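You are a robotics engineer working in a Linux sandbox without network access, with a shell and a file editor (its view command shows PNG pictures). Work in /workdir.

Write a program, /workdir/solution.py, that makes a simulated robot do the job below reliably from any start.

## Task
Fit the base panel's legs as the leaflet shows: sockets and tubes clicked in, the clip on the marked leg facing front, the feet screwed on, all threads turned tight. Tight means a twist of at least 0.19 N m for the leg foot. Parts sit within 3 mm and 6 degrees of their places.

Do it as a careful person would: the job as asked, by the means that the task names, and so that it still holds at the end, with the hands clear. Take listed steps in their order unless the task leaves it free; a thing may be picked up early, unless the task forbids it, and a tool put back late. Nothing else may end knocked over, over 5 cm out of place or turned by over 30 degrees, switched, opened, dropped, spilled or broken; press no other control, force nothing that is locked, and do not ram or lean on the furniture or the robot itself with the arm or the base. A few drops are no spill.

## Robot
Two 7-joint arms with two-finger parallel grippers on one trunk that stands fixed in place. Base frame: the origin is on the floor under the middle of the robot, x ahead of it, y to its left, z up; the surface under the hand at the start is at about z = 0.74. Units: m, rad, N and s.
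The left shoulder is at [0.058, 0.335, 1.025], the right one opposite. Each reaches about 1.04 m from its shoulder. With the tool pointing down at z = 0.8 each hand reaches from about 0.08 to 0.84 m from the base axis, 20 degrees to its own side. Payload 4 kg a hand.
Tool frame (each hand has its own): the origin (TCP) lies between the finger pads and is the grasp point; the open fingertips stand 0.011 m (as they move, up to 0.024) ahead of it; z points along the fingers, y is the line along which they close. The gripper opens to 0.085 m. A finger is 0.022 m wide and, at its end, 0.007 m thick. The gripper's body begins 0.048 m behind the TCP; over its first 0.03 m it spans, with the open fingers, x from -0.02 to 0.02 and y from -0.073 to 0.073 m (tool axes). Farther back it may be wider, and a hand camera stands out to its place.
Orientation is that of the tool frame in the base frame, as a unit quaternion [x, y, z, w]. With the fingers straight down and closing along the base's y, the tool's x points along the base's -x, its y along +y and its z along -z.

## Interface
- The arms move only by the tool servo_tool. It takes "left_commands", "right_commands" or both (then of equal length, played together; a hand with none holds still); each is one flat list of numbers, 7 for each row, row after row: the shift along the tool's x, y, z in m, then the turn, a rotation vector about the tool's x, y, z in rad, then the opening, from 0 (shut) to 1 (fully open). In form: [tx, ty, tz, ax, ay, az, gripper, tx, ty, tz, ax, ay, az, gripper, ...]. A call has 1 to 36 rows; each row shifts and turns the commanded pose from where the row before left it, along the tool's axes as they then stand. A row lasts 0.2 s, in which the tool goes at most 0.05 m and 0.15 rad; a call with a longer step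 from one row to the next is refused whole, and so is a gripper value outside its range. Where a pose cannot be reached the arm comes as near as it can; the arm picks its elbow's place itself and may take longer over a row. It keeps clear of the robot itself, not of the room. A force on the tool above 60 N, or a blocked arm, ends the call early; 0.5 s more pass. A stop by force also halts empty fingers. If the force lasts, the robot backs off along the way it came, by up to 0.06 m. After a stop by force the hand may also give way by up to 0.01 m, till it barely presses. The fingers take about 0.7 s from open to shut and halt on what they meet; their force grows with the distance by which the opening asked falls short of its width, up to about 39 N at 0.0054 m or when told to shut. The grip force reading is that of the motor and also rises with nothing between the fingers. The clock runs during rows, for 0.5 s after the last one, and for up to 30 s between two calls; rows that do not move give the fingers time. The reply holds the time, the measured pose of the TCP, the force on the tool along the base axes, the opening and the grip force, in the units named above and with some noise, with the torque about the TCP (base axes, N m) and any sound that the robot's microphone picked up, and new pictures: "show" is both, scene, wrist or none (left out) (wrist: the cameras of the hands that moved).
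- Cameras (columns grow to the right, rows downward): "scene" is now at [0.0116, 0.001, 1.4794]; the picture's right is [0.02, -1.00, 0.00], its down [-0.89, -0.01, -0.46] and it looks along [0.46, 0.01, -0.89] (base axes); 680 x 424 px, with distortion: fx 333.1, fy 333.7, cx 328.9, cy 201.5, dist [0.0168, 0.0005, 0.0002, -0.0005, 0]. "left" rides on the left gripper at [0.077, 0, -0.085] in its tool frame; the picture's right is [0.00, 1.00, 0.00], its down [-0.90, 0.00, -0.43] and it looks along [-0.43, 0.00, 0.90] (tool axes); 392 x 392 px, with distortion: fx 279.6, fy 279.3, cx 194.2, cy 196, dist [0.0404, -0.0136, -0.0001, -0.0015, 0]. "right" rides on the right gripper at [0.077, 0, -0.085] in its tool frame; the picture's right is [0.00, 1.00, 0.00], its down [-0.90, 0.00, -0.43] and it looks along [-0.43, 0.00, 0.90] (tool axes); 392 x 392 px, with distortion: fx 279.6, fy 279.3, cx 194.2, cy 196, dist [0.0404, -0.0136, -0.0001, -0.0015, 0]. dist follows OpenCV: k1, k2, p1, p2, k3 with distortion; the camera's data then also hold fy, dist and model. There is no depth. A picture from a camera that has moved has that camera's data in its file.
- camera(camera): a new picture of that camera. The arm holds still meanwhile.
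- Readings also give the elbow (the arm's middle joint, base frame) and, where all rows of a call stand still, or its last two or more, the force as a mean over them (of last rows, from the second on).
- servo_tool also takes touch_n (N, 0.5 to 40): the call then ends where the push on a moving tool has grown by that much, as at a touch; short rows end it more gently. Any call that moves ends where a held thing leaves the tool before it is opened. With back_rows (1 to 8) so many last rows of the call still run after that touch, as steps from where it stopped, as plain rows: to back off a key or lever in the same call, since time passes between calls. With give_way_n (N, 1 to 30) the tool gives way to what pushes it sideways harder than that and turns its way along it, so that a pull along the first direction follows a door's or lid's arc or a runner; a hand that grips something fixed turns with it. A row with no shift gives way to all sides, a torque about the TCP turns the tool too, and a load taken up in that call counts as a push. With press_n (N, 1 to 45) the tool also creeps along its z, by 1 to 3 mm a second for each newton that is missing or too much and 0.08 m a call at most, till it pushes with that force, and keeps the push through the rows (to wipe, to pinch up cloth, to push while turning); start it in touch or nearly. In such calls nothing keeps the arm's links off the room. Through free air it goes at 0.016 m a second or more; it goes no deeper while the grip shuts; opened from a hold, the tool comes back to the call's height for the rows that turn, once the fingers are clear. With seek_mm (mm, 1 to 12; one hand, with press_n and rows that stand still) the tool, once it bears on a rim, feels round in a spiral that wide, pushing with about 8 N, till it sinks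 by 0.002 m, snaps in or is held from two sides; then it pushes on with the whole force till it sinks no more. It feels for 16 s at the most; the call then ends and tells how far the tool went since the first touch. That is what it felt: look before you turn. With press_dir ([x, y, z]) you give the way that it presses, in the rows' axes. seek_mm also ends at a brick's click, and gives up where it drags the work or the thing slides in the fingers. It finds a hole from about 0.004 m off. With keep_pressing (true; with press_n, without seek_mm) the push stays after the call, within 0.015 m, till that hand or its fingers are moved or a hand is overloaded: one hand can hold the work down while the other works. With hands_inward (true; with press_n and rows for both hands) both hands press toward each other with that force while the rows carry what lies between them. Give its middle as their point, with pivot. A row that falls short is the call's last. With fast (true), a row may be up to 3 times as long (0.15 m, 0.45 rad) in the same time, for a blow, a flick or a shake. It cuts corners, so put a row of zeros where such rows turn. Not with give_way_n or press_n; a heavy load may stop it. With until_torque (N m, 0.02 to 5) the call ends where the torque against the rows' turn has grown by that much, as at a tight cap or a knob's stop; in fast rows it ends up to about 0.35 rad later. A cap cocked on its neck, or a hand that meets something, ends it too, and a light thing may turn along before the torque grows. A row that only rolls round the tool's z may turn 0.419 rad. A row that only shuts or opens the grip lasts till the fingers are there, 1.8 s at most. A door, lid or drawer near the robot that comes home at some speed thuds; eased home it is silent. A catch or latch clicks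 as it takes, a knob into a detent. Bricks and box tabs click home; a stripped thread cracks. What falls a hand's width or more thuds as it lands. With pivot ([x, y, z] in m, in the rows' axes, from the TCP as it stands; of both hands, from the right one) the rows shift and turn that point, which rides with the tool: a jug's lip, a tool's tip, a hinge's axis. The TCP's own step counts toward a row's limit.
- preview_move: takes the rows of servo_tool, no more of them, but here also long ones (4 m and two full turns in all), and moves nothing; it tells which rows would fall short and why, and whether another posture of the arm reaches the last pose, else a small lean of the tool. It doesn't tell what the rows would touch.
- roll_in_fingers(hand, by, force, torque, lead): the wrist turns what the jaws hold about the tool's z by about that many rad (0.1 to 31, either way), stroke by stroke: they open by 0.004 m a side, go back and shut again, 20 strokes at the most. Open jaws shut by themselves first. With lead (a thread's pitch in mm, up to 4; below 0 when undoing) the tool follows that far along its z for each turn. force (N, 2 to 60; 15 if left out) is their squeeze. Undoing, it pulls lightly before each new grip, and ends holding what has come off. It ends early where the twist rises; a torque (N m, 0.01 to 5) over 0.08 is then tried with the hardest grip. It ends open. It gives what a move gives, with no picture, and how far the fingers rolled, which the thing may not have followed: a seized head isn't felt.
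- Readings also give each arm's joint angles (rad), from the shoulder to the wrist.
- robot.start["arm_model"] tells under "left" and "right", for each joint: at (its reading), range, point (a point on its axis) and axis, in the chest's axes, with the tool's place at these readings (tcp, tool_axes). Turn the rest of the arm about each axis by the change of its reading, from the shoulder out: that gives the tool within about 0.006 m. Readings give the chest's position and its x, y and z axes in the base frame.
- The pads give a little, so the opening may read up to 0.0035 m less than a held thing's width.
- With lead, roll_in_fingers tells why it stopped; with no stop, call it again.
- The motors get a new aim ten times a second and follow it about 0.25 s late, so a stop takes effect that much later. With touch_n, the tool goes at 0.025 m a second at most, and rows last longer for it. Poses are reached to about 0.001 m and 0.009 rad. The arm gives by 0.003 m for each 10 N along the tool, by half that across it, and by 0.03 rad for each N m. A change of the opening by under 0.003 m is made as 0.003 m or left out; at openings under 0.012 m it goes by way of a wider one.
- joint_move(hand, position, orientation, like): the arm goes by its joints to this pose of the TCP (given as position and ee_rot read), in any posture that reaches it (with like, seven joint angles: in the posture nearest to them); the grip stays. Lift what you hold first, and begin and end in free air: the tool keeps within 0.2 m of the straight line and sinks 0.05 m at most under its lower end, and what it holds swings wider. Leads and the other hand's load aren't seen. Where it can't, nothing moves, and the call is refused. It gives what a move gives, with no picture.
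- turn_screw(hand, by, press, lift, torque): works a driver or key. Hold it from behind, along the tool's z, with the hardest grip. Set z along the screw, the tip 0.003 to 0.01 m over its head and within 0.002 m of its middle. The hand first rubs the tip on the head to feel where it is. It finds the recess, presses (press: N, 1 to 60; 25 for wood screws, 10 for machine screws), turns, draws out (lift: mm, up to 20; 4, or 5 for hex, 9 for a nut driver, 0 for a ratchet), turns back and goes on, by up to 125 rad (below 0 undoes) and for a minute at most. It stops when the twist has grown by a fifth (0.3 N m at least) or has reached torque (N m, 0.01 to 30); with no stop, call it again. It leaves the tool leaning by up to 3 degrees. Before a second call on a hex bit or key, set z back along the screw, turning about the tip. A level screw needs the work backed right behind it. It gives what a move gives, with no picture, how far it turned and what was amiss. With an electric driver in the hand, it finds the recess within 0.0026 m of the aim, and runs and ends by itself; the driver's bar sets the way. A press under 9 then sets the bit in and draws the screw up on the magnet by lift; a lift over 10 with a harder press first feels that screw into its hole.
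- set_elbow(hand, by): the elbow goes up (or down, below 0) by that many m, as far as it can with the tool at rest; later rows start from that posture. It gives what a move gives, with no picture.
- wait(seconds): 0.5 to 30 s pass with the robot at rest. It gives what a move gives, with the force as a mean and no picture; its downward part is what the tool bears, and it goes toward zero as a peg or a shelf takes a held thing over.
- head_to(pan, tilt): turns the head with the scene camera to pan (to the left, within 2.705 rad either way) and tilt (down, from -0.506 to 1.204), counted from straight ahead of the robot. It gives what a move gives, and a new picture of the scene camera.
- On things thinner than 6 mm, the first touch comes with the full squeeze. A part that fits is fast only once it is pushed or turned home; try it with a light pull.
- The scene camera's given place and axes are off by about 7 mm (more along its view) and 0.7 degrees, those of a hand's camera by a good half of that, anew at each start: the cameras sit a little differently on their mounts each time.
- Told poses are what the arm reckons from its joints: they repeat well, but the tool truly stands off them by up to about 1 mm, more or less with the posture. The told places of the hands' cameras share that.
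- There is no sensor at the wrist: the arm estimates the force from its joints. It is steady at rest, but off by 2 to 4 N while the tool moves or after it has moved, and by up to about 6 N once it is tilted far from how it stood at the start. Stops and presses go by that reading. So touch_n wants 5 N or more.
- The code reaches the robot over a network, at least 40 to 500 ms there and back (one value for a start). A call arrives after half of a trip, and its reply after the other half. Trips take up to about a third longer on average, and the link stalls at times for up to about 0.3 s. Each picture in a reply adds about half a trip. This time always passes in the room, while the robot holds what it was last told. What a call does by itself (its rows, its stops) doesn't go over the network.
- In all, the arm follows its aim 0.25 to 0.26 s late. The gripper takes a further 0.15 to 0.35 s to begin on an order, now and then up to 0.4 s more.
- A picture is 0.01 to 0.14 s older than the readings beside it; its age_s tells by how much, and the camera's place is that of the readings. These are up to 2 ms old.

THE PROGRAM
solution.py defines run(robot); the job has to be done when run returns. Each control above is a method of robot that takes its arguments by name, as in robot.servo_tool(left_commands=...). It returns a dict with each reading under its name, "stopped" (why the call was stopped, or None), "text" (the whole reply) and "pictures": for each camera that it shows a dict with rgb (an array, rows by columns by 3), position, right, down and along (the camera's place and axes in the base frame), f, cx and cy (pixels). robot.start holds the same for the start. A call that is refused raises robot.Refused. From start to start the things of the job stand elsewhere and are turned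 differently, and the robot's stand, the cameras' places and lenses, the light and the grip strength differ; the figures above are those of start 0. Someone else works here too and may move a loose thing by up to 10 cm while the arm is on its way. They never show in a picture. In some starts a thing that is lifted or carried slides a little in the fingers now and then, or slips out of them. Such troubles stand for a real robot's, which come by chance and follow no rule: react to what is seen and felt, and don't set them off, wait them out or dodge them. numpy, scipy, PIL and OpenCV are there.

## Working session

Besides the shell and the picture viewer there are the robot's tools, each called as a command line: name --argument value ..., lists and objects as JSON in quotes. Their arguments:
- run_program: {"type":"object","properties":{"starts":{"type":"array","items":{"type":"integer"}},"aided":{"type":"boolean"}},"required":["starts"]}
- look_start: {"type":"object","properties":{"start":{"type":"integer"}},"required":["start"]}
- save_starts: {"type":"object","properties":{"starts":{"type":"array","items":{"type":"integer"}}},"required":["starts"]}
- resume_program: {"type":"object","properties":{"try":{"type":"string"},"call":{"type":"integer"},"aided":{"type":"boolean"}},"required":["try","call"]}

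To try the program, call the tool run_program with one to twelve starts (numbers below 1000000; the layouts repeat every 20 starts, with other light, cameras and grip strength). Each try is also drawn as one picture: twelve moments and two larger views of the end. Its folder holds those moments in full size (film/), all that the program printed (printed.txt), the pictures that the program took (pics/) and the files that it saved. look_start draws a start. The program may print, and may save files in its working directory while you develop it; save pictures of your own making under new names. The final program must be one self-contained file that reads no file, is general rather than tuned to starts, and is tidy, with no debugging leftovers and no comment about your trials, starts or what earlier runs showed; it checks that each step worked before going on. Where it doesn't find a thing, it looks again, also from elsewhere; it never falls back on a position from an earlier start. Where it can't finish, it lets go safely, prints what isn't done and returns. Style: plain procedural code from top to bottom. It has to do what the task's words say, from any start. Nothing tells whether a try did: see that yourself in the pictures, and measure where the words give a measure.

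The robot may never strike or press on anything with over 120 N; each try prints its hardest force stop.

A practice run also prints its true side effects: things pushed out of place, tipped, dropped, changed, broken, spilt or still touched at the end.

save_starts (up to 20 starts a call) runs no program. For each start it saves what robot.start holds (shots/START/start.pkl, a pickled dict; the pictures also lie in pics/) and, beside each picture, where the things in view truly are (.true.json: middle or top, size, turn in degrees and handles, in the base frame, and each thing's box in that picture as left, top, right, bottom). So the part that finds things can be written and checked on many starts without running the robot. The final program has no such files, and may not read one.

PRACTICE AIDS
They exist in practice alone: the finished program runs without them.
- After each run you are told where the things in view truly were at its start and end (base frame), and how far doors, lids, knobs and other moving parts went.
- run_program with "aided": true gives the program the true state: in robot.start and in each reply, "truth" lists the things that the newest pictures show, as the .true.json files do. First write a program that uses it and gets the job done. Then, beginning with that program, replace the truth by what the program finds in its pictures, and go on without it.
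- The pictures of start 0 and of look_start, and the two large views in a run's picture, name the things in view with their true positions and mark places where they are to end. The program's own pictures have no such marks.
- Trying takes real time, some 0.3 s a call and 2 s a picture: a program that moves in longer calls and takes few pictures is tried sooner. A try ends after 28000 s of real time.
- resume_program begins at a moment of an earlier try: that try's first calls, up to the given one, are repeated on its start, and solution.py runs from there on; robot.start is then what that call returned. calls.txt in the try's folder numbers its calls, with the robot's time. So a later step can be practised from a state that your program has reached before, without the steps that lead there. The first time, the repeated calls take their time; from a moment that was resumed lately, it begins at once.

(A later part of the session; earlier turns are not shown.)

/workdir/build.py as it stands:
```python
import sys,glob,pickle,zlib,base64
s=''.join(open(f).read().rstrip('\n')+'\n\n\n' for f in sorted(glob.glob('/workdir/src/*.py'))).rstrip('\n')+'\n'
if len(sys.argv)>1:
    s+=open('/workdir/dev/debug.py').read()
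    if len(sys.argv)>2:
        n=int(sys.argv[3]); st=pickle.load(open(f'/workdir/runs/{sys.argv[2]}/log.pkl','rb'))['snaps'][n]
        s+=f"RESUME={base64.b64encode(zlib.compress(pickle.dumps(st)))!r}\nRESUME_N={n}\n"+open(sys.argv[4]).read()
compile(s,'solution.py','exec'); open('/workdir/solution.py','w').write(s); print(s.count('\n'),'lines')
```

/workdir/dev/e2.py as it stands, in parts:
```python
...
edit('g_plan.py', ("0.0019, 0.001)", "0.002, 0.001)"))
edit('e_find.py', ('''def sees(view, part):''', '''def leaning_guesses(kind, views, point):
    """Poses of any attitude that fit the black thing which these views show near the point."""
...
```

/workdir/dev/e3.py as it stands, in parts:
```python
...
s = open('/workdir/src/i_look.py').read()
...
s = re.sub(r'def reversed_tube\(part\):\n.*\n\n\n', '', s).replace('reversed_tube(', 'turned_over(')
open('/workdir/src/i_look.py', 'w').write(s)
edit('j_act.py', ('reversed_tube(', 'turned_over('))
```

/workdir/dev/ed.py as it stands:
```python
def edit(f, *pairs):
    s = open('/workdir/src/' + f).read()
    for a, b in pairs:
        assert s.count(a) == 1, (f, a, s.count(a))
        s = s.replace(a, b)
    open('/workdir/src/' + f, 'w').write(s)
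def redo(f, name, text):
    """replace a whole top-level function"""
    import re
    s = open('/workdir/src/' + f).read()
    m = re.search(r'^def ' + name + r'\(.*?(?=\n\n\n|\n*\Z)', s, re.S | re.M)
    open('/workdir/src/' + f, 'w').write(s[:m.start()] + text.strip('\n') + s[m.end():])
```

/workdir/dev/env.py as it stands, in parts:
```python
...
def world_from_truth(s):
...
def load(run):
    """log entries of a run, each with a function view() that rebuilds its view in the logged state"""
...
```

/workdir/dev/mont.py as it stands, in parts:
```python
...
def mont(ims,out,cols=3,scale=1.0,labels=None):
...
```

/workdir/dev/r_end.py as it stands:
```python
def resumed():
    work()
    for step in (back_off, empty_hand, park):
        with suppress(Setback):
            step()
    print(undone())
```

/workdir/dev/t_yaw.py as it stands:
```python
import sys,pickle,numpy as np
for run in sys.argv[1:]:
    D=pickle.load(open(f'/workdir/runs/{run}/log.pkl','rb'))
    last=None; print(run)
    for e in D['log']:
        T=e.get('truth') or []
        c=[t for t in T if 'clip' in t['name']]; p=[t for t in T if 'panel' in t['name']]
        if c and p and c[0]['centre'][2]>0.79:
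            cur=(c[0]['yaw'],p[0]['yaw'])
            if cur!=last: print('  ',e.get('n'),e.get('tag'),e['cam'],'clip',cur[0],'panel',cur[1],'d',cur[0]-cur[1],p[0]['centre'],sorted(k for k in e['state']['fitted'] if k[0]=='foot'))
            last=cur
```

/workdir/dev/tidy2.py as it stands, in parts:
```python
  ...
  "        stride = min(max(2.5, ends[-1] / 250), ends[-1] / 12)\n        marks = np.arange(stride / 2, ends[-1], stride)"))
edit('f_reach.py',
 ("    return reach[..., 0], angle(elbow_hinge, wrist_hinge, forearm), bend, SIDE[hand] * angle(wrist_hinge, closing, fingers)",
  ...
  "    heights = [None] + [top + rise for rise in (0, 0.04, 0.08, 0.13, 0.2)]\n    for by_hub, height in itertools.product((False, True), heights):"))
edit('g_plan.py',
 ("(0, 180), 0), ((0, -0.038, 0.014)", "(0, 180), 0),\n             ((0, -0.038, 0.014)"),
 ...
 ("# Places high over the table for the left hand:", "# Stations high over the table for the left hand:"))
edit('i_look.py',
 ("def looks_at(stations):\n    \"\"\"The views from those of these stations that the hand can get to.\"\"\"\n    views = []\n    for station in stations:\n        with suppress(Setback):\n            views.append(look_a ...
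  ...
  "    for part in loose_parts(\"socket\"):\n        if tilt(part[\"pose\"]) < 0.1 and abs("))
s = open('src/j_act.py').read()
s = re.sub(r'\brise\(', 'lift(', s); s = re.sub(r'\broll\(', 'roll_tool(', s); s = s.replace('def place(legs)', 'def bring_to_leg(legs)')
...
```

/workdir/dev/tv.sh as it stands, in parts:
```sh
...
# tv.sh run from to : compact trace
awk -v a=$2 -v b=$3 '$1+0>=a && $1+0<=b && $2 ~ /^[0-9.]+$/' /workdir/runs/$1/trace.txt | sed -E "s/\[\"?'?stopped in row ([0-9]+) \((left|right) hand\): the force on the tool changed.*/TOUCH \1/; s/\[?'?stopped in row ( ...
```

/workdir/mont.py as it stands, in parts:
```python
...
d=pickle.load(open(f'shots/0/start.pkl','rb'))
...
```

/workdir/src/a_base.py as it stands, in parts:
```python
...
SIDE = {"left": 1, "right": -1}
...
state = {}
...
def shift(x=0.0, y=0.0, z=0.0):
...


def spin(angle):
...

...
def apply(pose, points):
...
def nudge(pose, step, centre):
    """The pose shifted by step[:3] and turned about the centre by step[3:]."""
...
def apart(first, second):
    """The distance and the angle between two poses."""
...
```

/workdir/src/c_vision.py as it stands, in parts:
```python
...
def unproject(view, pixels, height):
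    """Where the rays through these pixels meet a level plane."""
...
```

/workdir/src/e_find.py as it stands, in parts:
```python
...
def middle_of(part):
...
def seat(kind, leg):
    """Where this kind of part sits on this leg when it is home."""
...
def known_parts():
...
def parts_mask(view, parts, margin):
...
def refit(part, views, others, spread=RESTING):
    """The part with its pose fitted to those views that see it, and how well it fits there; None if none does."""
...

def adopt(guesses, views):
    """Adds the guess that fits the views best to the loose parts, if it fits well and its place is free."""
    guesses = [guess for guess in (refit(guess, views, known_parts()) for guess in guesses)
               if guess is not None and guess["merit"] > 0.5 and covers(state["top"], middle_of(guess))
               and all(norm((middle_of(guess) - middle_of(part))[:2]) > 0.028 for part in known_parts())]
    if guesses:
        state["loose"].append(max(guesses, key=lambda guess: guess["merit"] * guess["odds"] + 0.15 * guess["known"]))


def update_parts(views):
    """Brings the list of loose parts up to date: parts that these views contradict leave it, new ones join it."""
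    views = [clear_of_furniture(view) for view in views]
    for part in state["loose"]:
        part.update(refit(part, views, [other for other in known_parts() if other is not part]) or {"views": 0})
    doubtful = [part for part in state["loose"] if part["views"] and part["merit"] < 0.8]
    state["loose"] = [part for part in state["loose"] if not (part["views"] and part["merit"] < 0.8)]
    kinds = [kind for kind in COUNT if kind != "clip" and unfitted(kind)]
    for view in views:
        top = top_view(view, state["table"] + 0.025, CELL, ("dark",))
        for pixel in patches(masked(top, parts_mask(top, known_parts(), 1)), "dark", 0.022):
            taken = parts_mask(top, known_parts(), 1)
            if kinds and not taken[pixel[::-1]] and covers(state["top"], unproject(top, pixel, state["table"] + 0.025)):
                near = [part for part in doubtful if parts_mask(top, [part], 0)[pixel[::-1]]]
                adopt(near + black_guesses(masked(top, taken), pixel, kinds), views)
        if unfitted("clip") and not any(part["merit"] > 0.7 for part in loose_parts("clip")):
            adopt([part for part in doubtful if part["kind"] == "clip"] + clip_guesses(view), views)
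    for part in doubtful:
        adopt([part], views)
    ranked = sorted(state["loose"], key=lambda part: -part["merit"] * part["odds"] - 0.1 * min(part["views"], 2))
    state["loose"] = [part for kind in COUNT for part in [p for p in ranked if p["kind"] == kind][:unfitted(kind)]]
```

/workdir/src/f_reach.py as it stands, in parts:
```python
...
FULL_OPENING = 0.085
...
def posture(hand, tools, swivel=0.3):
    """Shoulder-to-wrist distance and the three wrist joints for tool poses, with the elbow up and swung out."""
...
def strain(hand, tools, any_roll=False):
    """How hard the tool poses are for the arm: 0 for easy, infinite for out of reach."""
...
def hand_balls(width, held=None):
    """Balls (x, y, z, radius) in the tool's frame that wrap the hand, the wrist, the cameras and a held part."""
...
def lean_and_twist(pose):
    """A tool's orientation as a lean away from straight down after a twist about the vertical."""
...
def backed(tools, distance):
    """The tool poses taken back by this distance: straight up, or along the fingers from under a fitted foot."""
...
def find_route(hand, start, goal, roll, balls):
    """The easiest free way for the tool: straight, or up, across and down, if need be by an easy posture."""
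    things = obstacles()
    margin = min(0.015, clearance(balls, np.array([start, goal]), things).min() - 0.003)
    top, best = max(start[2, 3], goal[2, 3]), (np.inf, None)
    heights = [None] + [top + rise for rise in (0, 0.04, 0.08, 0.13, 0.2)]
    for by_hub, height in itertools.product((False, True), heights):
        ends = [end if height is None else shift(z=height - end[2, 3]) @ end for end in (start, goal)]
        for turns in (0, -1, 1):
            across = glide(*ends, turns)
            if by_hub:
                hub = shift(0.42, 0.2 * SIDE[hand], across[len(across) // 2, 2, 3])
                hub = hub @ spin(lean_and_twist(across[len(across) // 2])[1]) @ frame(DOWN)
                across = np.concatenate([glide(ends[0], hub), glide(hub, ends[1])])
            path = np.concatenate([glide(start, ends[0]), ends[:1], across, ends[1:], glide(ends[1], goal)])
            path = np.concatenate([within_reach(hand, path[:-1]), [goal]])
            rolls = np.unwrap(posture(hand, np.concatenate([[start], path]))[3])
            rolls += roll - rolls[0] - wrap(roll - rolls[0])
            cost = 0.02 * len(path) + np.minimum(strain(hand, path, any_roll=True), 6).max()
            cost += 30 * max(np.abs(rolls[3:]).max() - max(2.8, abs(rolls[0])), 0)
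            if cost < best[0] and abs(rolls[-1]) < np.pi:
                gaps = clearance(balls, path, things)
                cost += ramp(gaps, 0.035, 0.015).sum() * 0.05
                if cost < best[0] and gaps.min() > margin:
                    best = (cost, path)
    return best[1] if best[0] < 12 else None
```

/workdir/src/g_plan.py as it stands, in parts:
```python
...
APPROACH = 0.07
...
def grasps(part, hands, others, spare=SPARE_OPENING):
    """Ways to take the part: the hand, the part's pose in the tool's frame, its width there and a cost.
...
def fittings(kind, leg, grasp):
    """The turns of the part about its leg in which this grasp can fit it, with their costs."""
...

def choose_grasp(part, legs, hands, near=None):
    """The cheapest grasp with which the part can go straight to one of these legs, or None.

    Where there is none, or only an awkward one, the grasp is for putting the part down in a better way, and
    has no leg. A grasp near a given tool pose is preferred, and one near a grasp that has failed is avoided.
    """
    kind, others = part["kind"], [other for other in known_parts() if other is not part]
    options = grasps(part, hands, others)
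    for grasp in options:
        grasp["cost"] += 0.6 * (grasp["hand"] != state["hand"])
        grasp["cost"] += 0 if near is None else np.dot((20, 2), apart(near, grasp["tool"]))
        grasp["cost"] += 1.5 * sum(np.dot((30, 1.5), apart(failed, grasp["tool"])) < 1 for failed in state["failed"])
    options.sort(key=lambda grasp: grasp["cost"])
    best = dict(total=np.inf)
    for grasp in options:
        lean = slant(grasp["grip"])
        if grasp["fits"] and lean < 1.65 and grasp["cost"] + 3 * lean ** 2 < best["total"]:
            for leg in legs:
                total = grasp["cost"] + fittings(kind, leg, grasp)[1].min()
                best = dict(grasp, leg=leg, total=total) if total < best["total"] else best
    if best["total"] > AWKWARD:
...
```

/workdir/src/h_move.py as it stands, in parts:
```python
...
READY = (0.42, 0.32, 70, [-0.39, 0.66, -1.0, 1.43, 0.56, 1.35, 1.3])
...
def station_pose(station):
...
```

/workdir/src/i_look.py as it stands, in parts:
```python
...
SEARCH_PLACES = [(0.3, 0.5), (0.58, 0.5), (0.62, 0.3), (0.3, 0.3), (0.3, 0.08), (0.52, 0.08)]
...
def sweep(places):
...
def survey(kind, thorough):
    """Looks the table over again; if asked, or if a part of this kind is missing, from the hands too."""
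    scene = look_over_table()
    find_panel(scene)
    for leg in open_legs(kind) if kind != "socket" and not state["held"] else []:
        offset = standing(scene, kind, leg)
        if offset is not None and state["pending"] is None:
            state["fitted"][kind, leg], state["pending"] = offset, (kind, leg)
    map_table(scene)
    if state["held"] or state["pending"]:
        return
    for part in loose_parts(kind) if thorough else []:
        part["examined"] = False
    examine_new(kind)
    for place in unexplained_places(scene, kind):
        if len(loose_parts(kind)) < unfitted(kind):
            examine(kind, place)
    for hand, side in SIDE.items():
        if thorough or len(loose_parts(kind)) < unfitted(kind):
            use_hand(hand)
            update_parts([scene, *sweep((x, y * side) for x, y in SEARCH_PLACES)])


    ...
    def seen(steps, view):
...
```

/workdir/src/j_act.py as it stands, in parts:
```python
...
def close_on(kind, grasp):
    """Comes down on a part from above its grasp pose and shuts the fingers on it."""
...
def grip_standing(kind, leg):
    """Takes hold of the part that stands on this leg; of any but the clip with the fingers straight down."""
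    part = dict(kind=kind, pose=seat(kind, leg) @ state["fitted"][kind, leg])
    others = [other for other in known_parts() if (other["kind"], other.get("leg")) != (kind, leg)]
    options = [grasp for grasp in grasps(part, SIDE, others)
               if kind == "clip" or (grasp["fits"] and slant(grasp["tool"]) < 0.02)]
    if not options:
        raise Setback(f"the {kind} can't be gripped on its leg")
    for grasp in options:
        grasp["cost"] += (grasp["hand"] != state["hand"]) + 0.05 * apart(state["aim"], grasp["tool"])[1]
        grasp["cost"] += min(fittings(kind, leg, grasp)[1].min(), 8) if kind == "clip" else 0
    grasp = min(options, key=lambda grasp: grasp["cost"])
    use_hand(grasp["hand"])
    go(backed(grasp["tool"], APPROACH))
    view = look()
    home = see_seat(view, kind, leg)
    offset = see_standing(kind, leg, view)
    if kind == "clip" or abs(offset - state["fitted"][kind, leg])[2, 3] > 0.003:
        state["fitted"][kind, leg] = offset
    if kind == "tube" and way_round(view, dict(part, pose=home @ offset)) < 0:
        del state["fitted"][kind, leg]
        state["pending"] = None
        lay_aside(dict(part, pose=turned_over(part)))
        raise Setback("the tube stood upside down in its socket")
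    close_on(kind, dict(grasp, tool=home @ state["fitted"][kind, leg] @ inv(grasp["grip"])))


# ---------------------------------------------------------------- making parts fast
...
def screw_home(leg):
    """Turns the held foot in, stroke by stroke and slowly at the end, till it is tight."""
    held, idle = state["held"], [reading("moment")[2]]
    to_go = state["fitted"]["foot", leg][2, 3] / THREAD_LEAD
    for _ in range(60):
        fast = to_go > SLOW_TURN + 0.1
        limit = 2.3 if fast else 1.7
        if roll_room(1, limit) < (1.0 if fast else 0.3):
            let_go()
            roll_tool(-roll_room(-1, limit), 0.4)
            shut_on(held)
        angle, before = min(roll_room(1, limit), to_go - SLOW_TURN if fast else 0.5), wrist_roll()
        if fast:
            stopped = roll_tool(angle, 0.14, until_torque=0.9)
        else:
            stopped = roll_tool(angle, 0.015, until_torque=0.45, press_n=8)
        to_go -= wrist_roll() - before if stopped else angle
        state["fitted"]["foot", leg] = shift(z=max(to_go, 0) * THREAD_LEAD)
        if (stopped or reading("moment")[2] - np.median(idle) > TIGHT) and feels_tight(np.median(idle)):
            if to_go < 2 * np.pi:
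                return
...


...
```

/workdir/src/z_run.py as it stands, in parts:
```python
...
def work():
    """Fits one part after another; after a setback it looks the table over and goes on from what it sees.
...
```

run_program --starts '[138,154]' --aided true

```text
start 138: the program ran to its end; ended at 1820 s after 626 calls; force stops 0; side effects: none; picture: runs/052_start138/film.png
truly, at the start (base frame, m): unit base panel middle [0.458, -0.004, 0.749], turned -92.0 degrees; leg clip middle [0.567, 0.396, 0.751], turned -98.0 degrees; leg socket middle [0.359, 0.333, 0.761], turned -94.0 degrees; leg tube middle [0.539, 0.228, 0.79], turned -103.0 degrees; leg foot middle [0.324, -0.271, 0.767], turned -88.0 degrees; leg socket middle [0.353, 0.249, 0.761], turned -94.0 degrees; leg tube middle [0.572, -0.244, 0.756], turned 168.0 degrees; leg foot middle [0.348, -0.476, 0.764], turned 22.0 degrees; leg socket middle [0.444, 0.327, 0.761], turned -94.0 degrees; leg tube middle [0.562, 0.288, 0.79], turned -81.0 degrees; leg foot middle [0.731, -0.302, 0.764], turned -80.0 degrees; leg socket middle [0.438, 0.243, 0.761], turned -94.0 degrees; leg tube middle [0.566, -0.317, 0.756], turned 0.0 degrees; leg foot middle [0.572, -0.444, 0.764], turned -41.0 degrees; socket board middle [0.399, 0.288, 0.746], turned -94.0 degrees; foot board middle [0.368, -0.312, 0.752], turned -88.0 degrees
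truly, at the end (base frame, m): unit base panel middle [0.46, -0.003, 0.749], turned -92.0 degrees; leg clip middle [0.366, 0.136, 0.797], turned -91.0 degrees; leg socket middle [0.375, 0.136, 0.767], turned -93.0 degrees; leg tube middle [0.365, -0.134, 0.813], turned 128.0 degrees; leg foot middle [0.555, 0.128, 0.865], turned -26.0 degrees; leg socket middle [0.555, 0.128, 0.767], turned -92.0 degrees; leg tube middle [0.555, 0.128, 0.813], turned 82.0 degrees; leg foot middle [0.365, -0.134, 0.865], turned 42.0 degrees; leg socket middle [0.365, -0.134, 0.767], turned 88.0 degrees; leg tube middle [0.375, 0.136, 0.813], turned -72.0 degrees; leg foot middle [0.544, -0.141, 0.865], turned 72.0 degrees; leg socket middle [0.544, -0.141, 0.767], turned -92.0 degrees; leg tube middle [0.544, -0.141, 0.813], turned -136.0 degrees; leg foot middle [0.375, 0.136, 0.865], turned -63.0 degrees
Setback: the socket has slipped out of the fingers.
Setback: no tube is in sight and in reach.
Setback: the fingers have missed the foot.
All sockets, tubes, the clip and the feet are fitted.
fitted 13 t 1820.1 calls 626

start 154: the program ran to its end; ended at 1840 s after 644 calls; force stops 0; side effects: none; picture: runs/052_start154/film.png
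truly, at the start (base frame, m): unit base panel middle [0.406, -0.08, 0.749], turned -93.0 degrees; leg clip middle [0.606, 0.335, 0.751], turned 42.0 degrees; leg socket middle [0.337, 0.32, 0.761], turned -103.0 degrees; leg tube middle [0.642, 0.163, 0.756], turned -95.0 degrees; leg foot middle [0.305, -0.361, 0.767], turned -82.0 degrees; leg socket middle [0.317, 0.238, 0.761], turned -103.0 degrees; leg tube middle [0.566, -0.308, 0.79], turned -99.0 degrees; leg foot middle [0.297, -0.519, 0.759], turned -144.0 degrees; leg socket middle [0.419, 0.301, 0.761], turned -103.0 degrees; leg tube middle [0.585, 0.202, 0.79], turned -80.0 degrees; leg foot middle [0.513, -0.386, 0.764], turned -111.0 degrees; leg socket middle [0.4, 0.218, 0.761], turned -103.0 degrees; leg tube middle [0.499, -0.308, 0.79], turned -104.0 degrees; leg foot middle [0.52, -0.529, 0.764], turned 158.0 degrees; leaflet middle [0.726, -0.194, 0.873], turned -93.0 degrees; foot board middle [0.353, -0.397, 0.752], turned -82.0 degrees
truly, at the end (base frame, m): unit base panel middle [0.391, -0.088, 0.749], turned -100.0 degrees; leg clip middle [0.314, 0.059, 0.797], turned -84.0 degrees; leg socket middle [0.324, 0.06, 0.767], turned -100.0 degrees; leg tube middle [0.502, 0.03, 0.813], turned 21.0 degrees; leg foot middle [0.279, -0.207, 0.865], turned 88.0 degrees; leg socket middle [0.457, -0.236, 0.767], turned -100.0 degrees; leg tube middle [0.457, -0.236, 0.813], turned -176.0 degrees; leg foot middle [0.324, 0.06, 0.865], turned -96.0 degrees; leg socket middle [0.502, 0.03, 0.767], turned -100.0 degrees; leg tube middle [0.324, 0.06, 0.813], turned -120.0 degrees; leg foot middle [0.457, -0.236, 0.865], turned -99.0 degrees; leg socket middle [0.279, -0.207, 0.767], turned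 -100.0 degrees; leg tube middle [0.279, -0.207, 0.813], turned -45.0 degrees; leg foot middle [0.502, 0.03, 0.865], turned 89.0 degrees; foot board middle [0.353, -0.397, 0.752], turned -82.0 degrees
Setback: the tube is not where it was.
Setback: the clip is not home.
Setback: no foot is in sight and in reach.
Setback: the clip is not home.
Setback: the hand has fallen short of its goal.
Setback: the hand has fallen short of its goal.
Setback: the hand has fallen short of its goal.
Not fitted: 1 x clip.
fitted 13 t 1840.1 calls 644
```

```bash
cd /workdir && awk '$1>=608 && $1<=630' runs/052_start154/trace.txt | cut -c1-330; python dev/t_yaw.py 052_start154; cat runs/0[45]*/trace.txt | grep "fallen short" | awk '{print $4}' | sort | uniq -c
```

```text
 608 1738.7    screw_home/feels_tight {} p [ 0.2797 -0.2068  0.8871] F [2.2 0.7 0.1] M [-0.17  0.22  0.52] w 0.0576 j7 0.859 []
 609 1739.7    screw_home/feels_tight {} p [ 0.2797 -0.2068  0.8871] F [2.4 0.6 0.5] M [-0.19  0.22  0.8 ] w 0.0576 j7 0.859 []
 609 1739.7 feels_tight True idle 0.04 M 0.80 {('clip', 2): np.float64(3.4), ('foot', 3): np.float64(0.0)}
 612 1742.9 panel d [0.1 0.3] 0.1 err [-1.3 -0.2] 0.7
 612 1742.9 standing foot 3 right z 0.1 yaw 0.0 true z 0.865 yaw -172.0
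 613 1746.5 go calls 1 q [-0.909  0.75  -1.827  1.597  0.731  1.726  1.045] model [ 0.51 -0.21  1.43  1.63]
 617 1760.4 panel d [ 0.8 -0.4] -0.1 err [-0.4 -0.6] 0.6
 617 1760.4 standing clip 2 left z 1.8 yaw 15.0 true z 0.797 yaw 16.0
 617 1760.4 back_off
 618 1762.7 survey
 621 1772.8 surveyed clip [] true []
 621 1772.8 make_fast
 621 1772.8 grip_standing
 623 1781.1    grip_standing/go {} p [0.325  0.0236 1.0802] F [-0.5 -1.1  0.2] M [ 0.2  -0.05  0.04] w 0.0852 j7 0.756 ['left hand out of reach, approached as far as the arm can: row 12 (row 12: joint 6 at its end (1 is at the shoulder); short by 0.018 m and 0.052 rad)']
 623 1781.1   off grip_standing/go 21 [-159.7   -7.3 -151.3] [-0.003  0.043  0.024] q0 [-0.78   0.232 -1.005  1.599  0.197  1.417  1.676] q [1.304 0.71  0.56  1.009 0.084 2.053 0.756] model [0.61 0.46 1.73 0.14] [0.319 0.006 0.861] [-0.07  0.67 -0.74]
 624 1782.8    grip_standing/go {} p [0.3241 0.0216 1.0806] F [-1.  -0.1 -0.3] M [ 0.13 -0.29 -0.12] w 0.0852 j7 0.866 ['left hand out of reach, approached as far as the arm can: row 3 (row 3: joint 6 at its end (1 is at the shoulder); short by 0.017 m and 0.052 rad)']
 624 1782.8   off grip_standing/go 12 [-158.5   -6.2 -152.9] [0.004 0.036 0.021] q0 [1.304 0.71  0.56  1.009 0.084 2.053 0.756] q [ 1.401  0.757  0.799  1.009 -0.012  2.053  0.866] model [0.61 0.46 1.73 0.14] [0.319 0.006 0.861] [-0.07  0.67 -0.74]
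 625 1784.3    grip_standing/go {} p [0.3237 0.0207 1.0805] F [-1.  -0.2  0.3] M [ 0.09 -0.26 -0.02] w 0.0852 j7 0.848 ['left hand out of reach, approached as far as the arm can: row 3 (row 3: joint 6 at its end (1 is at the shoulder); short by 0.016 m and 0.035 rad)']
 625 1784.3   off grip_standing/go 12 [-157.8   -5.7 -153.4] [0.006 0.038 0.02 ] q0 [ 1.401  0.757  0.799  1.009 -0.012  2.053  0.866] q [1.391 0.752 0.766 1.005 0.002 2.054 0.848] model [0.61 0.46 1.73 0.14] [0.319 0.006 0.861] [-0.07  0.67 -0.74]
 625 1784.3 !! go the hand has fallen short of its goal
 625 1784.3 !! grip_standing the hand has fallen short of its goal
 625 1784.3 !! make_fast the hand has fallen short of its goal
 625 1784.3 back_off
 626 1785.5 survey
 629 1795.2 surveyed clip [] true []
 629 1795.2 make_fast
 629 1795.2 grip_standing
052_start154
   305 None left clip 41.0 panel -93.0 d 134.0 [0.407, -0.081, 0.749] []
   308 None left clip -93.0 panel -93.0 d 0.0 [0.407, -0.081, 0.749] []
   316 None left clip -85.0 panel -93.0 d 8.0 [0.407, -0.081, 0.749] []
   333 None left clip -93.0 panel -93.0 d 0.0 [0.407, -0.081, 0.749] []
   468 None right clip -84.0 panel -100.0 d 16.0 [0.39, -0.089, 0.749] [('foot', 0), ('foot', 2)]
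      3 go
      3 grip_standing
      3 make_fast
```

```bash
cd /workdir && awk '$1>=420 && $1<=469' runs/052_start154/trace.txt | sed 's/screw_home\///; s/stopped in row/ST/; s/until_torque/ut/' | cut -c1-175
```

```text
 420 1127.6 grip slant 42 lean 24 w 0.0568 f 40.6 [ 0.3372  0.6143 -0.1584]
 422 1129.6 see_grip d [ 0.4  0.2 -0.5] [-0.   0.1  0.4] err [ 0.5  0.  -0.1] tilt 66.5/67
 422 1129.6 set_in 2 210
 423 1137.1 hover slant 24 [ 0.    -0.     0.052]
 424 1137.1 see_grip d [ 0.1  0.5 -0. ] [0.  0.1 0. ] err [ 1.1 -0.4 -0.2] tilt 0.2/0
 424 1137.1 panel d [-0.   0.2] -0.0 err [-0.7  0.6] 0.1
 424 1137.1 seat 2 [ 0.1 -0.3] [0.3235 0.0587 0.8411]
 427 1144.5    lower/slide {'touch_n': 7} p [0.3228 0.0598 0.9049] F [ 0.9 -0.3  0.5] M [ 0.18  0.2  -0.17] w 0.0568 j7 0.386 ["ST 11 (right hand): the force on the tool chang
 427 1144.5 set_in -> True h 16.5
 427 1144.5 make_fast
 429 1147.5 grip_standing
 431 1151.7 panel d [ 0.2 -0.1] 0.0 err [-0.5  0.5] 0.1
 431 1151.7 seat 2 [ 0.1 -0.1] [0.3235 0.0588 0.8411]
 431 1151.7 standing foot 2 right z 16.2 yaw 0.0 true z 0.881 yaw 3.0
 435 1158.2    close_on/slide {'touch_n': 8} p [0.3239 0.0592 0.9057] F [0.7 0.2 0.3] M [-0.05 -0.05  0.  ] w 0.0724 j7 0.541 []
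 436 1160.3 grip slant 0 lean 0 w 0.0568 f 40.7 [0.1654 0.2184 0.3457]
 436 1160.3 screw_home
 437 1165.6    roll_tool {'ut': 0.9} p [0.3237 0.0585 0.9038] F [-1.1 -0.2  0.9] M [-0.17 -0.16 -0.03] w 0.0568 j7 -2.053 []
 438 1167.2    let_go/set_grip {} p [0.3237 0.0584 0.9039] F [-0.7  0.   0.4] M [ 0.01 -0.07 -0.1 ] w 0.0728 j7 -2.053 []
 439 1172.2    roll_tool {} p [0.3232 0.0589 0.9038] F [0.7 0.2 0.1] M [-0.16  0.06 -0.12] w 0.0728 j7 1.815 []
 440 1174.3    shut_on/set_grip {} p [0.3235 0.059  0.9037] F [0.5 0.4 0.5] M [-0.11  0.03 -0.14] w 0.0572 j7 1.813 []
 441 1181.9    roll_tool {'ut': 0.9} p [0.3236 0.0585 0.9007] F [1.  0.2 3.6] M [-0.5   0.2  -0.22] w 0.0572 j7 -2.002 []
 442 1183.3    let_go/set_grip {} p [0.3236 0.0583 0.8995] F [0.8 0.7 0.6] M [-0.12  0.13 -0.2 ] w 0.0728 j7 -2.005 []
 443 1188.2    roll_tool {} p [0.3236 0.0587 0.9004] F [-0.4 -0.3 -0.2] M [-0.09 -0.3  -0.03] w 0.0728 j7 1.984 []
 444 1190.1    shut_on/set_grip {} p [0.3236 0.0588 0.9007] F [-0.4 -0.6  2.3] M [-0.09 -0.3  -0.02] w 0.0576 j7 1.981 []
 445 1197.5    roll_tool {'ut': 0.9} p [0.3238 0.0587 0.8979] F [0.8 0.  3.4] M [-0.07 -0.02 -0.07] w 0.0576 j7 -2.026 []
 446 1198.9    let_go/set_grip {} p [0.3238 0.0587 0.8966] F [1.  0.2 1.2] M [-0.01  0.04 -0.15] w 0.072 j7 -2.03 []
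 447 1203.9    roll_tool {} p [0.3228 0.0591 0.8965] F [ 0.1 -0.7  0.5] M [ 0.15  0.01 -0.04] w 0.072 j7 2.019 []
 448 1205.8    shut_on/set_grip {} p [0.3234 0.0586 0.8968] F [ 0.9 -0.8  0.4] M [ 0.12  0.16 -0.14] w 0.0576 j7 2.018 []
 449 1213.8    roll_tool {'ut': 0.9} p [0.3239 0.0564 0.8937] F [ 2.  -5.4  1.1] M [0.04 0.08 0.12] w 0.0572 j7 -2.07 []
 450 1215.6    let_go/set_grip {} p [0.3239 0.0562 0.8937] F [ 0.6  0.2 -0.3] M [-0.1   0.07  0.06] w 0.0728 j7 -2.07 []
 451 1220.7    roll_tool {} p [0.3234 0.059  0.8938] F [1.2 0.  0.5] M [ 0.16  0.14 -0.03] w 0.0728 j7 2.065 []
 451 1220.7   off roll_tool 12 [-1.8  2.2 -0.1] [-0.002  0.005 -0.001] q0 [ 0.559  0.63  -0.651  1.648  0.435  1.016 -2.07 ] q [ 0.281  1.19  -1.628  1.625  1.182  1.606  2.06
 452 1222.8    shut_on/set_grip {} p [0.3235 0.0589 0.894 ] F [1.1 0.1 0.8] M [0.1  0.11 0.04] w 0.0572 j7 2.063 []
 453 1230.3    roll_tool {'ut': 0.9} p [0.3219 0.0593 0.8908] F [-0.9  1.8  1.3] M [-0.36  0.33  0.06] w 0.0572 j7 -2.101 []
 454 1231.7    let_go/set_grip {} p [0.3235 0.0585 0.8898] F [-0.2 -0.4 -1.5] M [-0.07 -0.08  0.12] w 0.0728 j7 -2.1 []
 455 1237.0    roll_tool {} p [0.3237 0.059  0.8902] F [0.7 0.4 0.3] M [0.18 0.02 0.04] w 0.0728 j7 2.093 []
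 456 1239.2    shut_on/set_grip {} p [0.3236 0.059  0.8903] F [0.7 0.1 0. ] M [0.19 0.04 0.04] w 0.0576 j7 2.093 []
 457 1241.8    roll_tool {'ut': 0.9} p [0.3238 0.0586 0.8895] F [0.  0.2 0.2] M [-0.13 -0.2   0.17] w 0.0576 j7 1.025 []
 458 1249.4    roll_tool {'ut': 0.45, 'press_n': 8} p [0.3235 0.0584 0.8892] F [ 0.  -1.5  8.2] M [-0.19  0.19 -0.14] w 0.0576 j7 0.583 []
 459 1258.2    roll_tool {'ut': 0.45, 'press_n': 8} p [0.3233 0.0583 0.8888] F [-0.2 -1.9  7.8] M [0.13 0.06 0.07] w 0.0576 j7 0.147 []
 460 1266.1    roll_tool {'ut': 0.45, 'press_n': 8} p [0.3233 0.0583 0.8885] F [-0.1 -2.7  7.2] M [-0.02 -0.08  0.08] w 0.0576 j7 -0.279 []
 461 1274.2    roll_tool {'ut': 0.45, 'press_n': 8} p [0.3231 0.0584 0.8881] F [-0.7 -1.3  7.6] M [ 0.04 -0.14  0.  ] w 0.0576 j7 -0.696 []
 462 1283.9    roll_tool {'ut': 0.45, 'press_n': 8} p [0.3232 0.0588 0.8879] F [ 1.  -1.5  7.7] M [-0.27  0.04  0.38] w 0.0576 j7 -1.103 []
 463 1288.9    roll_tool {'ut': 0.45, 'press_n': 8} p [0.3228 0.0588 0.8877] F [2.2 0.9 0.3] M [-0.21  0.25  0.23] w 0.0576 j7 -1.328 ['ST 22 (right hand): the torque grew by 
 464 1290.0    feels_tight {} p [0.3228 0.0588 0.8877] F [2.2 0.7 0.3] M [-0.21  0.27  0.39] w 0.0576 j7 -1.328 []
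 465 1291.0    feels_tight {} p [0.3228 0.0589 0.8877] F [2.6 0.5 0.4] M [-0.18  0.29  0.94] w 0.0576 j7 -1.33 []
 465 1291.0   off feels_tight 1 [ 0.  -0.1 -0. ] [-0.002  0.    -0.02 ] q0 [ 0.48   0.695 -0.813  1.649  0.572  1.051 -1.328] q [ 0.482  0.695 -0.812  1.649  0.571  1.051 -1.3
 465 1291.0 feels_tight True idle 0.03 M 0.94 {('clip', 2): np.float64(3.4)}
 466 1292.4   off let_go/set_grip 1 [-0.  0.  0.] [ 0.    -0.002  0.028] q0 [ 0.482  0.695 -0.812  1.649  0.571  1.051 -1.33 ] q [ 0.485  0.693 -0.805  1.649  0.565  1.049 -1.
 468 1294.2 panel d [-16.5  -8.2] -6.5 err [-0.   0.2] 0.6
 468 1294.2 standing foot 2 right z -0.2 yaw 0.0 true z 0.865 yaw 4.0
 468 1294.2 ===== foot loose ff cpu 119
```

```bash
cd /workdir/dev && cat > t_top.py <<'EOF'
from env import *
for r in sorted(glob.glob('/workdir/runs/049_*'))+['/workdir/runs/052_start138']:
    D=pickle.load(open(r+'/log.pkl','rb')); s=D['snaps'][sorted(D['snaps'])[-1]]; t=s['top']
    print(r[-8:],(t['pose'][:2,3]-t['half'][:2]).round(3),(t['pose'][:2,3]+t['half'][:2]).round(3))
EOF
python t_top.py; cd ..; ls runs/051_start138/pics | grep -c png; python - <<'EOF'
import glob,json,numpy as np,cv2,sys
sys.path.insert(0,'dev'); from mont import mont
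P=np.array([0.682,0.59,0.757]); out=[]; lab=[]; seen=[]
fs=sorted(glob.glob('runs/051_start138/pics/*.png'),key=lambda f:int(f.split('/')[-1].split('_')[0]))
for f in fs:
    n=int(f.split('/')[-1].split('_')[0])
    if n<400: continue
    j=json.load(open(f[:-4]+'.json')); d=P-j['position']; z=d@j['along']
    u,v=j['cx']+j.get('f',j.get('fx'))*(d@j['right'])/z, j['cy']+j.get('f',j.get('fx'))*(d@j['down'])/z
    if z>0 and 20<u<372 and 20<v<372 and not any(np.linalg.norm(s-j['position'])<0.02 for s in seen):
        seen.append(np.array(j['position'])); im=cv2.imread(f)
        out.append(cv2.resize(cv2.getRectSubPix(im,(130,130),(u,v)),(392,392),interpolation=cv2.INTER_CUBIC) if 'scene' in f else im); lab.append(str(n))
print(lab); mont(out[:4],'v/m138.png',4,1,lab)
EOF
```

```text
start124 [ 0.185 -0.725] [0.995 0.47 ]
start125 [ 0.235 -0.57 ] [0.995 0.625]
start126 [ 0.235 -0.57 ] [0.995 0.62 ]
start127 [ 0.235 -0.575] [0.995 0.62 ]
start128 [ 0.285 -0.575] [0.995 0.625]
start129 [ 0.185 -0.57 ] [0.995 0.62 ]
start130 [ 0.185 -0.57 ] [0.995 0.62 ]
start131 [ 0.185 -0.62 ] [0.995 0.575]
start132 [ 0.185 -0.525] [0.995 0.675]
start133 [ 0.235 -0.575] [0.995 0.62 ]
start134 [ 0.235 -0.675] [0.995 0.52 ]
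start137 [ 0.235 -0.575] [0.995 0.62 ]
start138 [ 0.235 -0.625] [0.995 0.575]
735
['403', '406', '408', '411', '415', '419', '476', '559', '562', '565', '567', '569', '580', '584', '590', '593', '595', '599', '604', '606', '608', '612', '614', '616', '627', '630', '632', '634', '648', '654', '657', '661', '664', '666', '668', '670', '673', '737', '760', '799', '935']
```

View /workdir/v/m138.png

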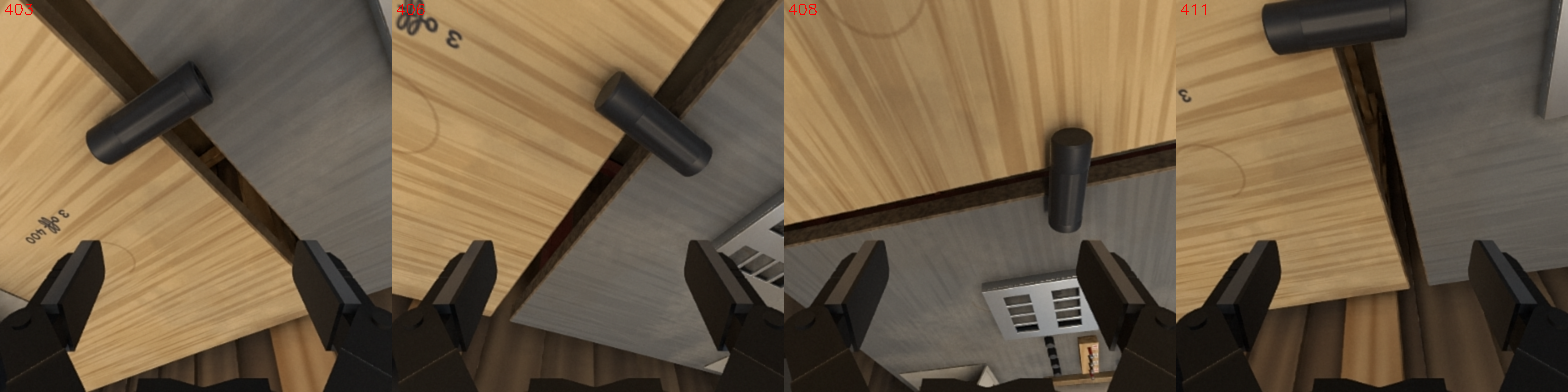

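```bash
cd /workdir/dev && python - <<'EOF'
from ed import *
redo('e_find.py','covers','''
def covers(box, point, margin=0):
    return (np.abs(apply(inv(box["pose"]), [point])[0, :2]) < box["half"][:2] + margin).all()
''')
redo('e_find.py','adopt','''
def adopt(guesses, views):
    """Adds the guess that fits the views best to the loose parts, if it fits well and its place is free.

    Among the things on the benches beside the table, a part has to fit better and in several views.
    """
    def believed(guess):
        middle, sure = middle_of(guess), guess.get("sure") or (guess["merit"] > 0.7 and guess["views"] > 1)
        return (guess["merit"] > 0.5 and (sure or covers(state["top"], middle))
                and all(norm((middle - middle_of(part))[:2]) > 0.028 for part in known_parts()))

    guesses = [refit(guess, views, known_parts()) for guess in guesses]
    guesses = [guess for guess in guesses if guess is not None and believed(guess)]
    if guesses:
        best = max(guesses, key=lambda guess: guess["merit"] * guess["odds"] + 0.15 * guess["known"])
        state["loose"].append(dict(best, sure=not covers(state["top"], middle_of(best))))
''')
edit('e_find.py',('''def update_parts(views):
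    """Brings the list of loose parts up to date: parts that these views contradict leave it, new ones join it."""''',
'''def update_parts(views, margin=0):
    """Brings the list of loose parts up to date: parts that these views contradict leave it, new ones join it.

    New ones are sought on the table and up to the margin beyond its edges.
    """'''),
('''            taken = parts_mask(top, known_parts(), 1)
            if kinds and not taken[pixel[::-1]] and covers(state["top"], unproject(top, pixel, state["table"] + 0.025)):''',
'''            taken, place = parts_mask(top, known_parts(), 1), unproject(top, pixel, state["table"] + 0.025)
            if kinds and not taken[pixel[::-1]] and covers(state["top"], place, margin):'''))
edit('i_look.py',('update_parts([scene, *sweep((x, y * side) for x, y in SEARCH_PLACES)])','update_parts([scene, *sweep((x, y * side) for x, y in SEARCH_PLACES)], margin=(0, 0.25))'))
edit('f_reach.py',('''    top, best = max(start[2, 3], goal[2, 3]), (np.inf, None)
    heights = [None] + [top + rise for rise in (0, 0.04, 0.08, 0.13, 0.2)]
''','''    (low, top), best = sorted((start[2, 3], goal[2, 3])), (np.inf, None)
    heights = [None, *np.arange(low + 0.05, top, 0.05), *np.add(top, (0, 0.04, 0.08, 0.13, 0.2))]
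'''),('straight, or up, across and down, if need be by an easy posture.','straight, or across at some height, if need be by an easy posture.'))
edit('g_plan.py',('''def choose_grasp(''','''def failures_near(grasp):
    return sum(np.dot((30, 1.5), apart(failed, grasp["tool"])) < 1 for failed in state["failed"])


def choose_grasp('''),('''1.5 * sum(np.dot((30, 1.5), apart(failed, grasp["tool"])) < 1 for failed in state["failed"])
    options.sort''','''1.5 * failures_near(grasp)
    options.sort'''))
edit('j_act.py',('''        grasp["cost"] += min(fittings(kind, leg, grasp)[1].min(), 8) if kind == "clip" else 0
    grasp = min(options, key=lambda grasp: grasp["cost"])
''','''        grasp["cost"] += min(fittings(kind, leg, grasp)[1].min(), 8) if kind == "clip" else 0
    grasp = min(options, key=lambda grasp: grasp["cost"] + 3 * failures_near(grasp))
    state["failed"].append(grasp["tool"])
'''),('''    close_on(kind, dict(grasp, tool=home @ state["fitted"][kind, leg] @ inv(grasp["grip"])))
''','''    close_on(kind, dict(grasp, tool=home @ state["fitted"][kind, leg] @ inv(grasp["grip"])))
    state["failed"].pop()
'''))
EOF
cat > t_clip.py <<'EOF'
from env import *
for s in range(20):
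    out=[]
    for leg in (2,3):
        for yaw in (-16,-7,7,16):
            world_from_truth(s); state['loose']=[]; state['marked']=leg
            for k in ('socket','tube','foot'):
                for l in range(4): state['fitted'][k,l]=np.eye(4)
            state['fitted']['clip',leg]=spin(np.radians(yaw)); kind='clip'
            part = dict(kind=kind, pose=seat(kind, leg) @ state["fitted"][kind, leg])
            others = [other for other in known_parts() if (other["kind"], other.get("leg")) != (kind, leg)]
            o=grasps(part,SIDE,others)
            t,g=min([(g['cost']+min(fittings(kind, leg, g)[1].min(), 8),g) for g in o],key=lambda p:p[0]); h=state['hand']=g['hand']
            a,b=station_pose(READY),backed(g['tool'],APPROACH); B=hand_balls(FULL_OPENING); res=[]
            for p,q in ((a,b),(backed(g['tool'],APPROACH+.02),a)):
                r=find_route(h,p,q,posture(h,p)[3],B); res.append('--' if r is None else f'{strain(h,r,True).max():.1f}')
            out.append(h[0]+'/'.join(res))
        out.append('|')
    print(s,' '.join(out))
EOF
OPENBLAS_NUM_THREADS=1 python t_clip.py; cd ..; awk '$4=="camera" && p=="joint_move"{printf "%s@%s ",$1,$2} {p=$4}' runs/051_start138/calls.txt; grep "=====" runs/052_start138/trace.txt
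```

```text
0 l0.0/0.0 l0.0/0.0 l0.0/0.0 l0.0/0.0 | r0.5/0.2 r0.2/0.1 r0.0/0.0 r0.0/0.0 |
1 l0.0/0.0 l0.0/0.0 l0.0/0.0 l0.0/0.0 | rinf/inf r0.0/0.0 r0.0/0.0 r0.0/0.0 |
2 l0.0/0.0 l0.0/0.0 l0.0/0.0 l0.0/0.0 | r0.6/0.2 r0.3/0.1 r0.1/0.0 r0.0/0.0 |
3 l0.1/0.1 l0.2/0.1 l0.6/0.3 l1.3/0.4 | r0.0/0.0 r0.0/0.0 r0.0/0.0 r0.1/0.2 |
4 l0.0/0.1 l1.4/0.4 linf/inf linf/inf | r0.0/0.0 r0.0/0.0 r0.0/0.0 r0.0/0.0 |
5 l0.0/0.0 l0.0/0.0 l0.0/0.0 l0.1/0.0 | r0.5/0.2 r0.0/0.0 r0.0/0.0 r0.0/0.0 |
6 l0.0/0.0 l0.0/0.0 l0.0/0.0 l0.1/0.0 | r0.1/0.1 r0.0/0.0 r0.0/0.0 r0.0/0.0 |
7 l0.0/0.0 l0.0/0.0 l0.0/0.0 l0.2/0.0 | rinf/0.1 r0.0/0.0 r0.0/0.0 r0.0/0.0 |
8 r0.0/0.0 r0.0/0.0 r0.0/0.0 r0.0/0.0 | l0.6/0.0 l0.3/0.0 l0.0/0.0 l0.0/0.0 |
9 l0.2/0.2 l0.0/0.0 l0.0/0.0 l0.0/0.0 | r0.1/0.0 r0.1/0.0 r0.0/0.0 r0.0/0.1 |
10 l0.0/0.0 l0.0/0.0 l0.0/0.0 l0.0/0.0 | r0.1/0.0 r0.0/0.0 r0.0/0.0 r0.0/0.0 |
11 l0.0/0.0 l0.0/0.1 l0.1/0.0 l0.1/0.0 | r0.0/0.0 r0.0/0.1 r0.0/0.0 r0.0/0.0 |
12 l0.3/0.3 l0.0/0.0 l0.0/0.0 l0.0/0.0 | r0.5/0.2 r0.4/0.1 r0.1/0.0 r0.3/0.3 |
13 l0.0/0.0 l0.0/0.0 l0.0/0.0 l0.0/0.0 | r0.4/0.1 r0.2/0.1 r0.0/0.0 r0.0/0.0 |
14 l0.0/0.0 l0.0/0.0 l0.5/0.2 linf/0.5 | r0.0/0.0 r0.0/0.0 r0.0/0.0 r0.0/0.0 |
15 r0.0/0.0 r0.0/0.0 r0.0/0.0 r0.1/0.0 | l0.0/0.0 l0.0/0.0 l0.0/0.0 l0.0/0.0 |
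16 l0.0/0.0 l0.0/0.0 l0.0/0.0 l0.1/0.0 | r0.1/0.0 r0.0/0.0 r0.0/0.0 r0.0/0.0 |
17 l0.0/0.0 l0.0/0.0 l0.0/0.0 l0.0/0.0 | rinf/0.2 r0.0/0.0 r0.0/0.0 r0.0/0.0 |
18 l0.0/0.0 l0.0/0.0 l0.0/0.0 l0.2/0.0 | r0.3/0.0 r0.1/0.0 r0.0/0.0 r0.0/0.0 |
19 l0.0/0.0 l0.0/0.0 l0.0/0.0 l0.0/0.0 | r0.7/0.3 r0.0/0.0 r0.0/0.0 r0.0/0.0 |
113@251.0 197@476.2 499@1364.7 657@1857.2 799@2291.8 940@2717.6 1105@3223.3 1257@3684.9 1417@4158.4 1557@4576.7 1698@5019.0   34   80.6 ===== socket loose ssssttttcffff cpu 8
  56  131.2 ===== socket loose sssttttcffff cpu 11
  83  207.5 ===== socket loose ssttttcffffs cpu 22
 113  271.7 ===== socket loose ssttttcffff cpu 25
 134  315.6 ===== socket loose sttttcffff cpu 26
 159  376.9 ===== tube loose ttttcffff cpu 29
 175  422.6 ===== tube loose tttcfffft cpu 36
 214  523.9 ===== tube loose tcff cpu 48
 236  573.1 ===== tube loose tcff cpu 53
 266  647.4 ===== tube loose cff cpu 62
 280  694.0 ===== tube loose cfffft cpu 69
 314  777.7 ===== clip loose cffff cpu 72
 347  873.4 ===== foot loose ffff cpu 91
 401 1049.5 ===== foot loose ffff cpu 108
 463 1255.3 ===== foot loose fff cpu 114
 511 1424.8 ===== foot loose ff cpu 119
 561 1599.4 ===== foot loose f cpu 123
```

```bash
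cd /workdir/dev && python - <<'EOF'
from ed import *
edit('f_reach.py',('''    """The easiest free way for the tool: straight, or across at some height, if need be by an easy posture."""
''','''    """The easiest free way for the tool: straight, or across at some height, if need be by an easier posture."""
    def brought_to(end, height, righting):
        return nudge(end, np.r_[0, 0, height - end[2, 3], -righting * lean_and_twist(end)[0]], end[:3, 3])

'''),('''    for by_hub, height in itertools.product((False, True), heights):
        ends = [end if height is None else shift(z=height - end[2, 3]) @ end for end in (start, goal)]
''','''    for (by_hub, righting), height in itertools.product(((False, 0), (False, 0.5), (True, 0)), heights):
        ends = [end if height is None else brought_to(end, height, righting) for end in (start, goal)]
'''),('cost = 0.02 * len(path) + np.minimum','cost = 0.02 * len(path) + 0.4 * righting + np.minimum'))
EOF
time OPENBLAS_NUM_THREADS=1 python t_clip.py | grep -n "inf\|--\|[1-9]\.[0-9]"
```

```text
real	1m20.769s
user	1m18.902s
sys	0m0.110s
```

```bash
cd /workdir/dev && python - <<'EOF'
from ed import *
edit('f_reach.py',('''    (low, top), best = sorted((start[2, 3], goal[2, 3])), (np.inf, None)
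    heights = [None, *np.arange(low + 0.05, top, 0.05), *np.add(top, (0, 0.04, 0.08, 0.13, 0.2))]
''','''    top, best = max(start[2, 3], goal[2, 3]), (np.inf, None)
    heights = [None] + [top + rise for rise in (0, 0.04, 0.08, 0.13, 0.2)]
'''))
EOF
time OPENBLAS_NUM_THREADS=1 python t_clip.py | grep -n "inf\|--\|[1-9]\.[0-9]"; cd ..; python build.py d 052_start154 621 dev/r_end.py
```

```text
5:4 l0.1/0.1 l0.2/0.3 l0.5/0.9 l0.7/inf | r0.0/0.0 r0.0/0.0 r0.0/0.0 r0.0/0.0 |
2173 lines
real	1m2.594s
user	0m59.834s
sys	0m0.100s
```

```bash
cd /workdir/dev && sed -i 's/(False, 0.5), (True, 0)/(False, 0.7), (True, 0)/; s/0.4 \* righting/0.3 * righting/' ../src/f_reach.py && OPENBLAS_NUM_THREADS=1 python t_clip.py | grep -n "inf\|--\|[1-9]\.[0-9]"; cd ..; python build.py d 052_start154 621 dev/r_end.py
```

```text
2173 lines
```

resume_program --try "052_start154" --call 621 --aided true

```text
start 154: the program ran to its end; ended at 1821 s after 18 calls; force stops 0; side effects: none; picture: runs/053_start154/film.png
truly, at the start (base frame, m): unit base panel middle [0.406, -0.08, 0.749], turned -93.0 degrees; leg clip middle [0.606, 0.335, 0.751], turned 42.0 degrees; leg socket middle [0.337, 0.32, 0.761], turned -103.0 degrees; leg tube middle [0.642, 0.163, 0.756], turned -95.0 degrees; leg foot middle [0.305, -0.361, 0.767], turned -82.0 degrees; leg socket middle [0.317, 0.238, 0.761], turned -103.0 degrees; leg tube middle [0.566, -0.308, 0.79], turned -99.0 degrees; leg foot middle [0.297, -0.519, 0.759], turned -144.0 degrees; leg socket middle [0.419, 0.301, 0.761], turned -103.0 degrees; leg tube middle [0.585, 0.202, 0.79], turned -80.0 degrees; leg foot middle [0.513, -0.386, 0.764], turned -111.0 degrees; leg socket middle [0.4, 0.218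, 0.761], turned -103.0 degrees; leg tube middle [0.499, -0.308, 0.79], turned -104.0 degrees; leg foot middle [0.52, -0.529, 0.764], turned 158.0 degrees; leaflet middle [0.726, -0.194, 0.873], turned -93.0 degrees; foot board middle [0.353, -0.397, 0.752], turned -82.0 degrees
truly, at the end (base frame, m): unit base panel middle [0.391, -0.088, 0.749], turned -100.0 degrees; leg clip middle [0.314, 0.061, 0.797], turned -100.0 degrees; leg socket middle [0.324, 0.06, 0.767], turned -100.0 degrees; leg tube middle [0.502, 0.03, 0.813], turned 21.0 degrees; leg foot middle [0.279, -0.207, 0.865], turned 88.0 degrees; leg socket middle [0.457, -0.236, 0.767], turned -100.0 degrees; leg tube middle [0.457, -0.236, 0.813], turned -176.0 degrees; leg foot middle [0.324, 0.06, 0.865], turned -96.0 degrees; leg socket middle [0.502, 0.03, 0.767], turned -100.0 degrees; leg tube middle [0.324, 0.06, 0.813], turned -120.0 degrees; leg foot middle [0.457, -0.236, 0.865], turned -99.0 degrees; leg socket middle [0.279, -0.207, 0.767], turned -100.0 degrees; leg tube middle [0.279, -0.207, 0.813], turned -45.0 degrees; leg foot middle [0.502, 0.03, 0.865], turned 89.0 degrees; foot board middle [0.353, -0.397, 0.752], turned -82.0 degrees
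[]
fitted 13 t 1820.4 calls 639
```

```bash
cd /workdir && cat > dev/r_138.py <<'EOF'
def resumed():
    state.update(hand=None, held=None, pending=None, failed=[], opening=FULL_OPENING)
    state['fitted'] = {k: np.eye(4) for k in [('socket', l) for l in range(4)] + [('tube', l) for l in (0, 2, 3)]}
    state['loose'] = [p for p in state['loose'] if p['kind'] != 'tube']
    state['panel'] = shift(-0.0015, -0.001) @ state['panel']
    _und = undone
    globals()['undone'] = lambda: _und() if 'tube' in _und() else 1 / 0
    work()
EOF
python build.py d 052_start138 280 dev/r_138.py
```

```text
2175 lines
```

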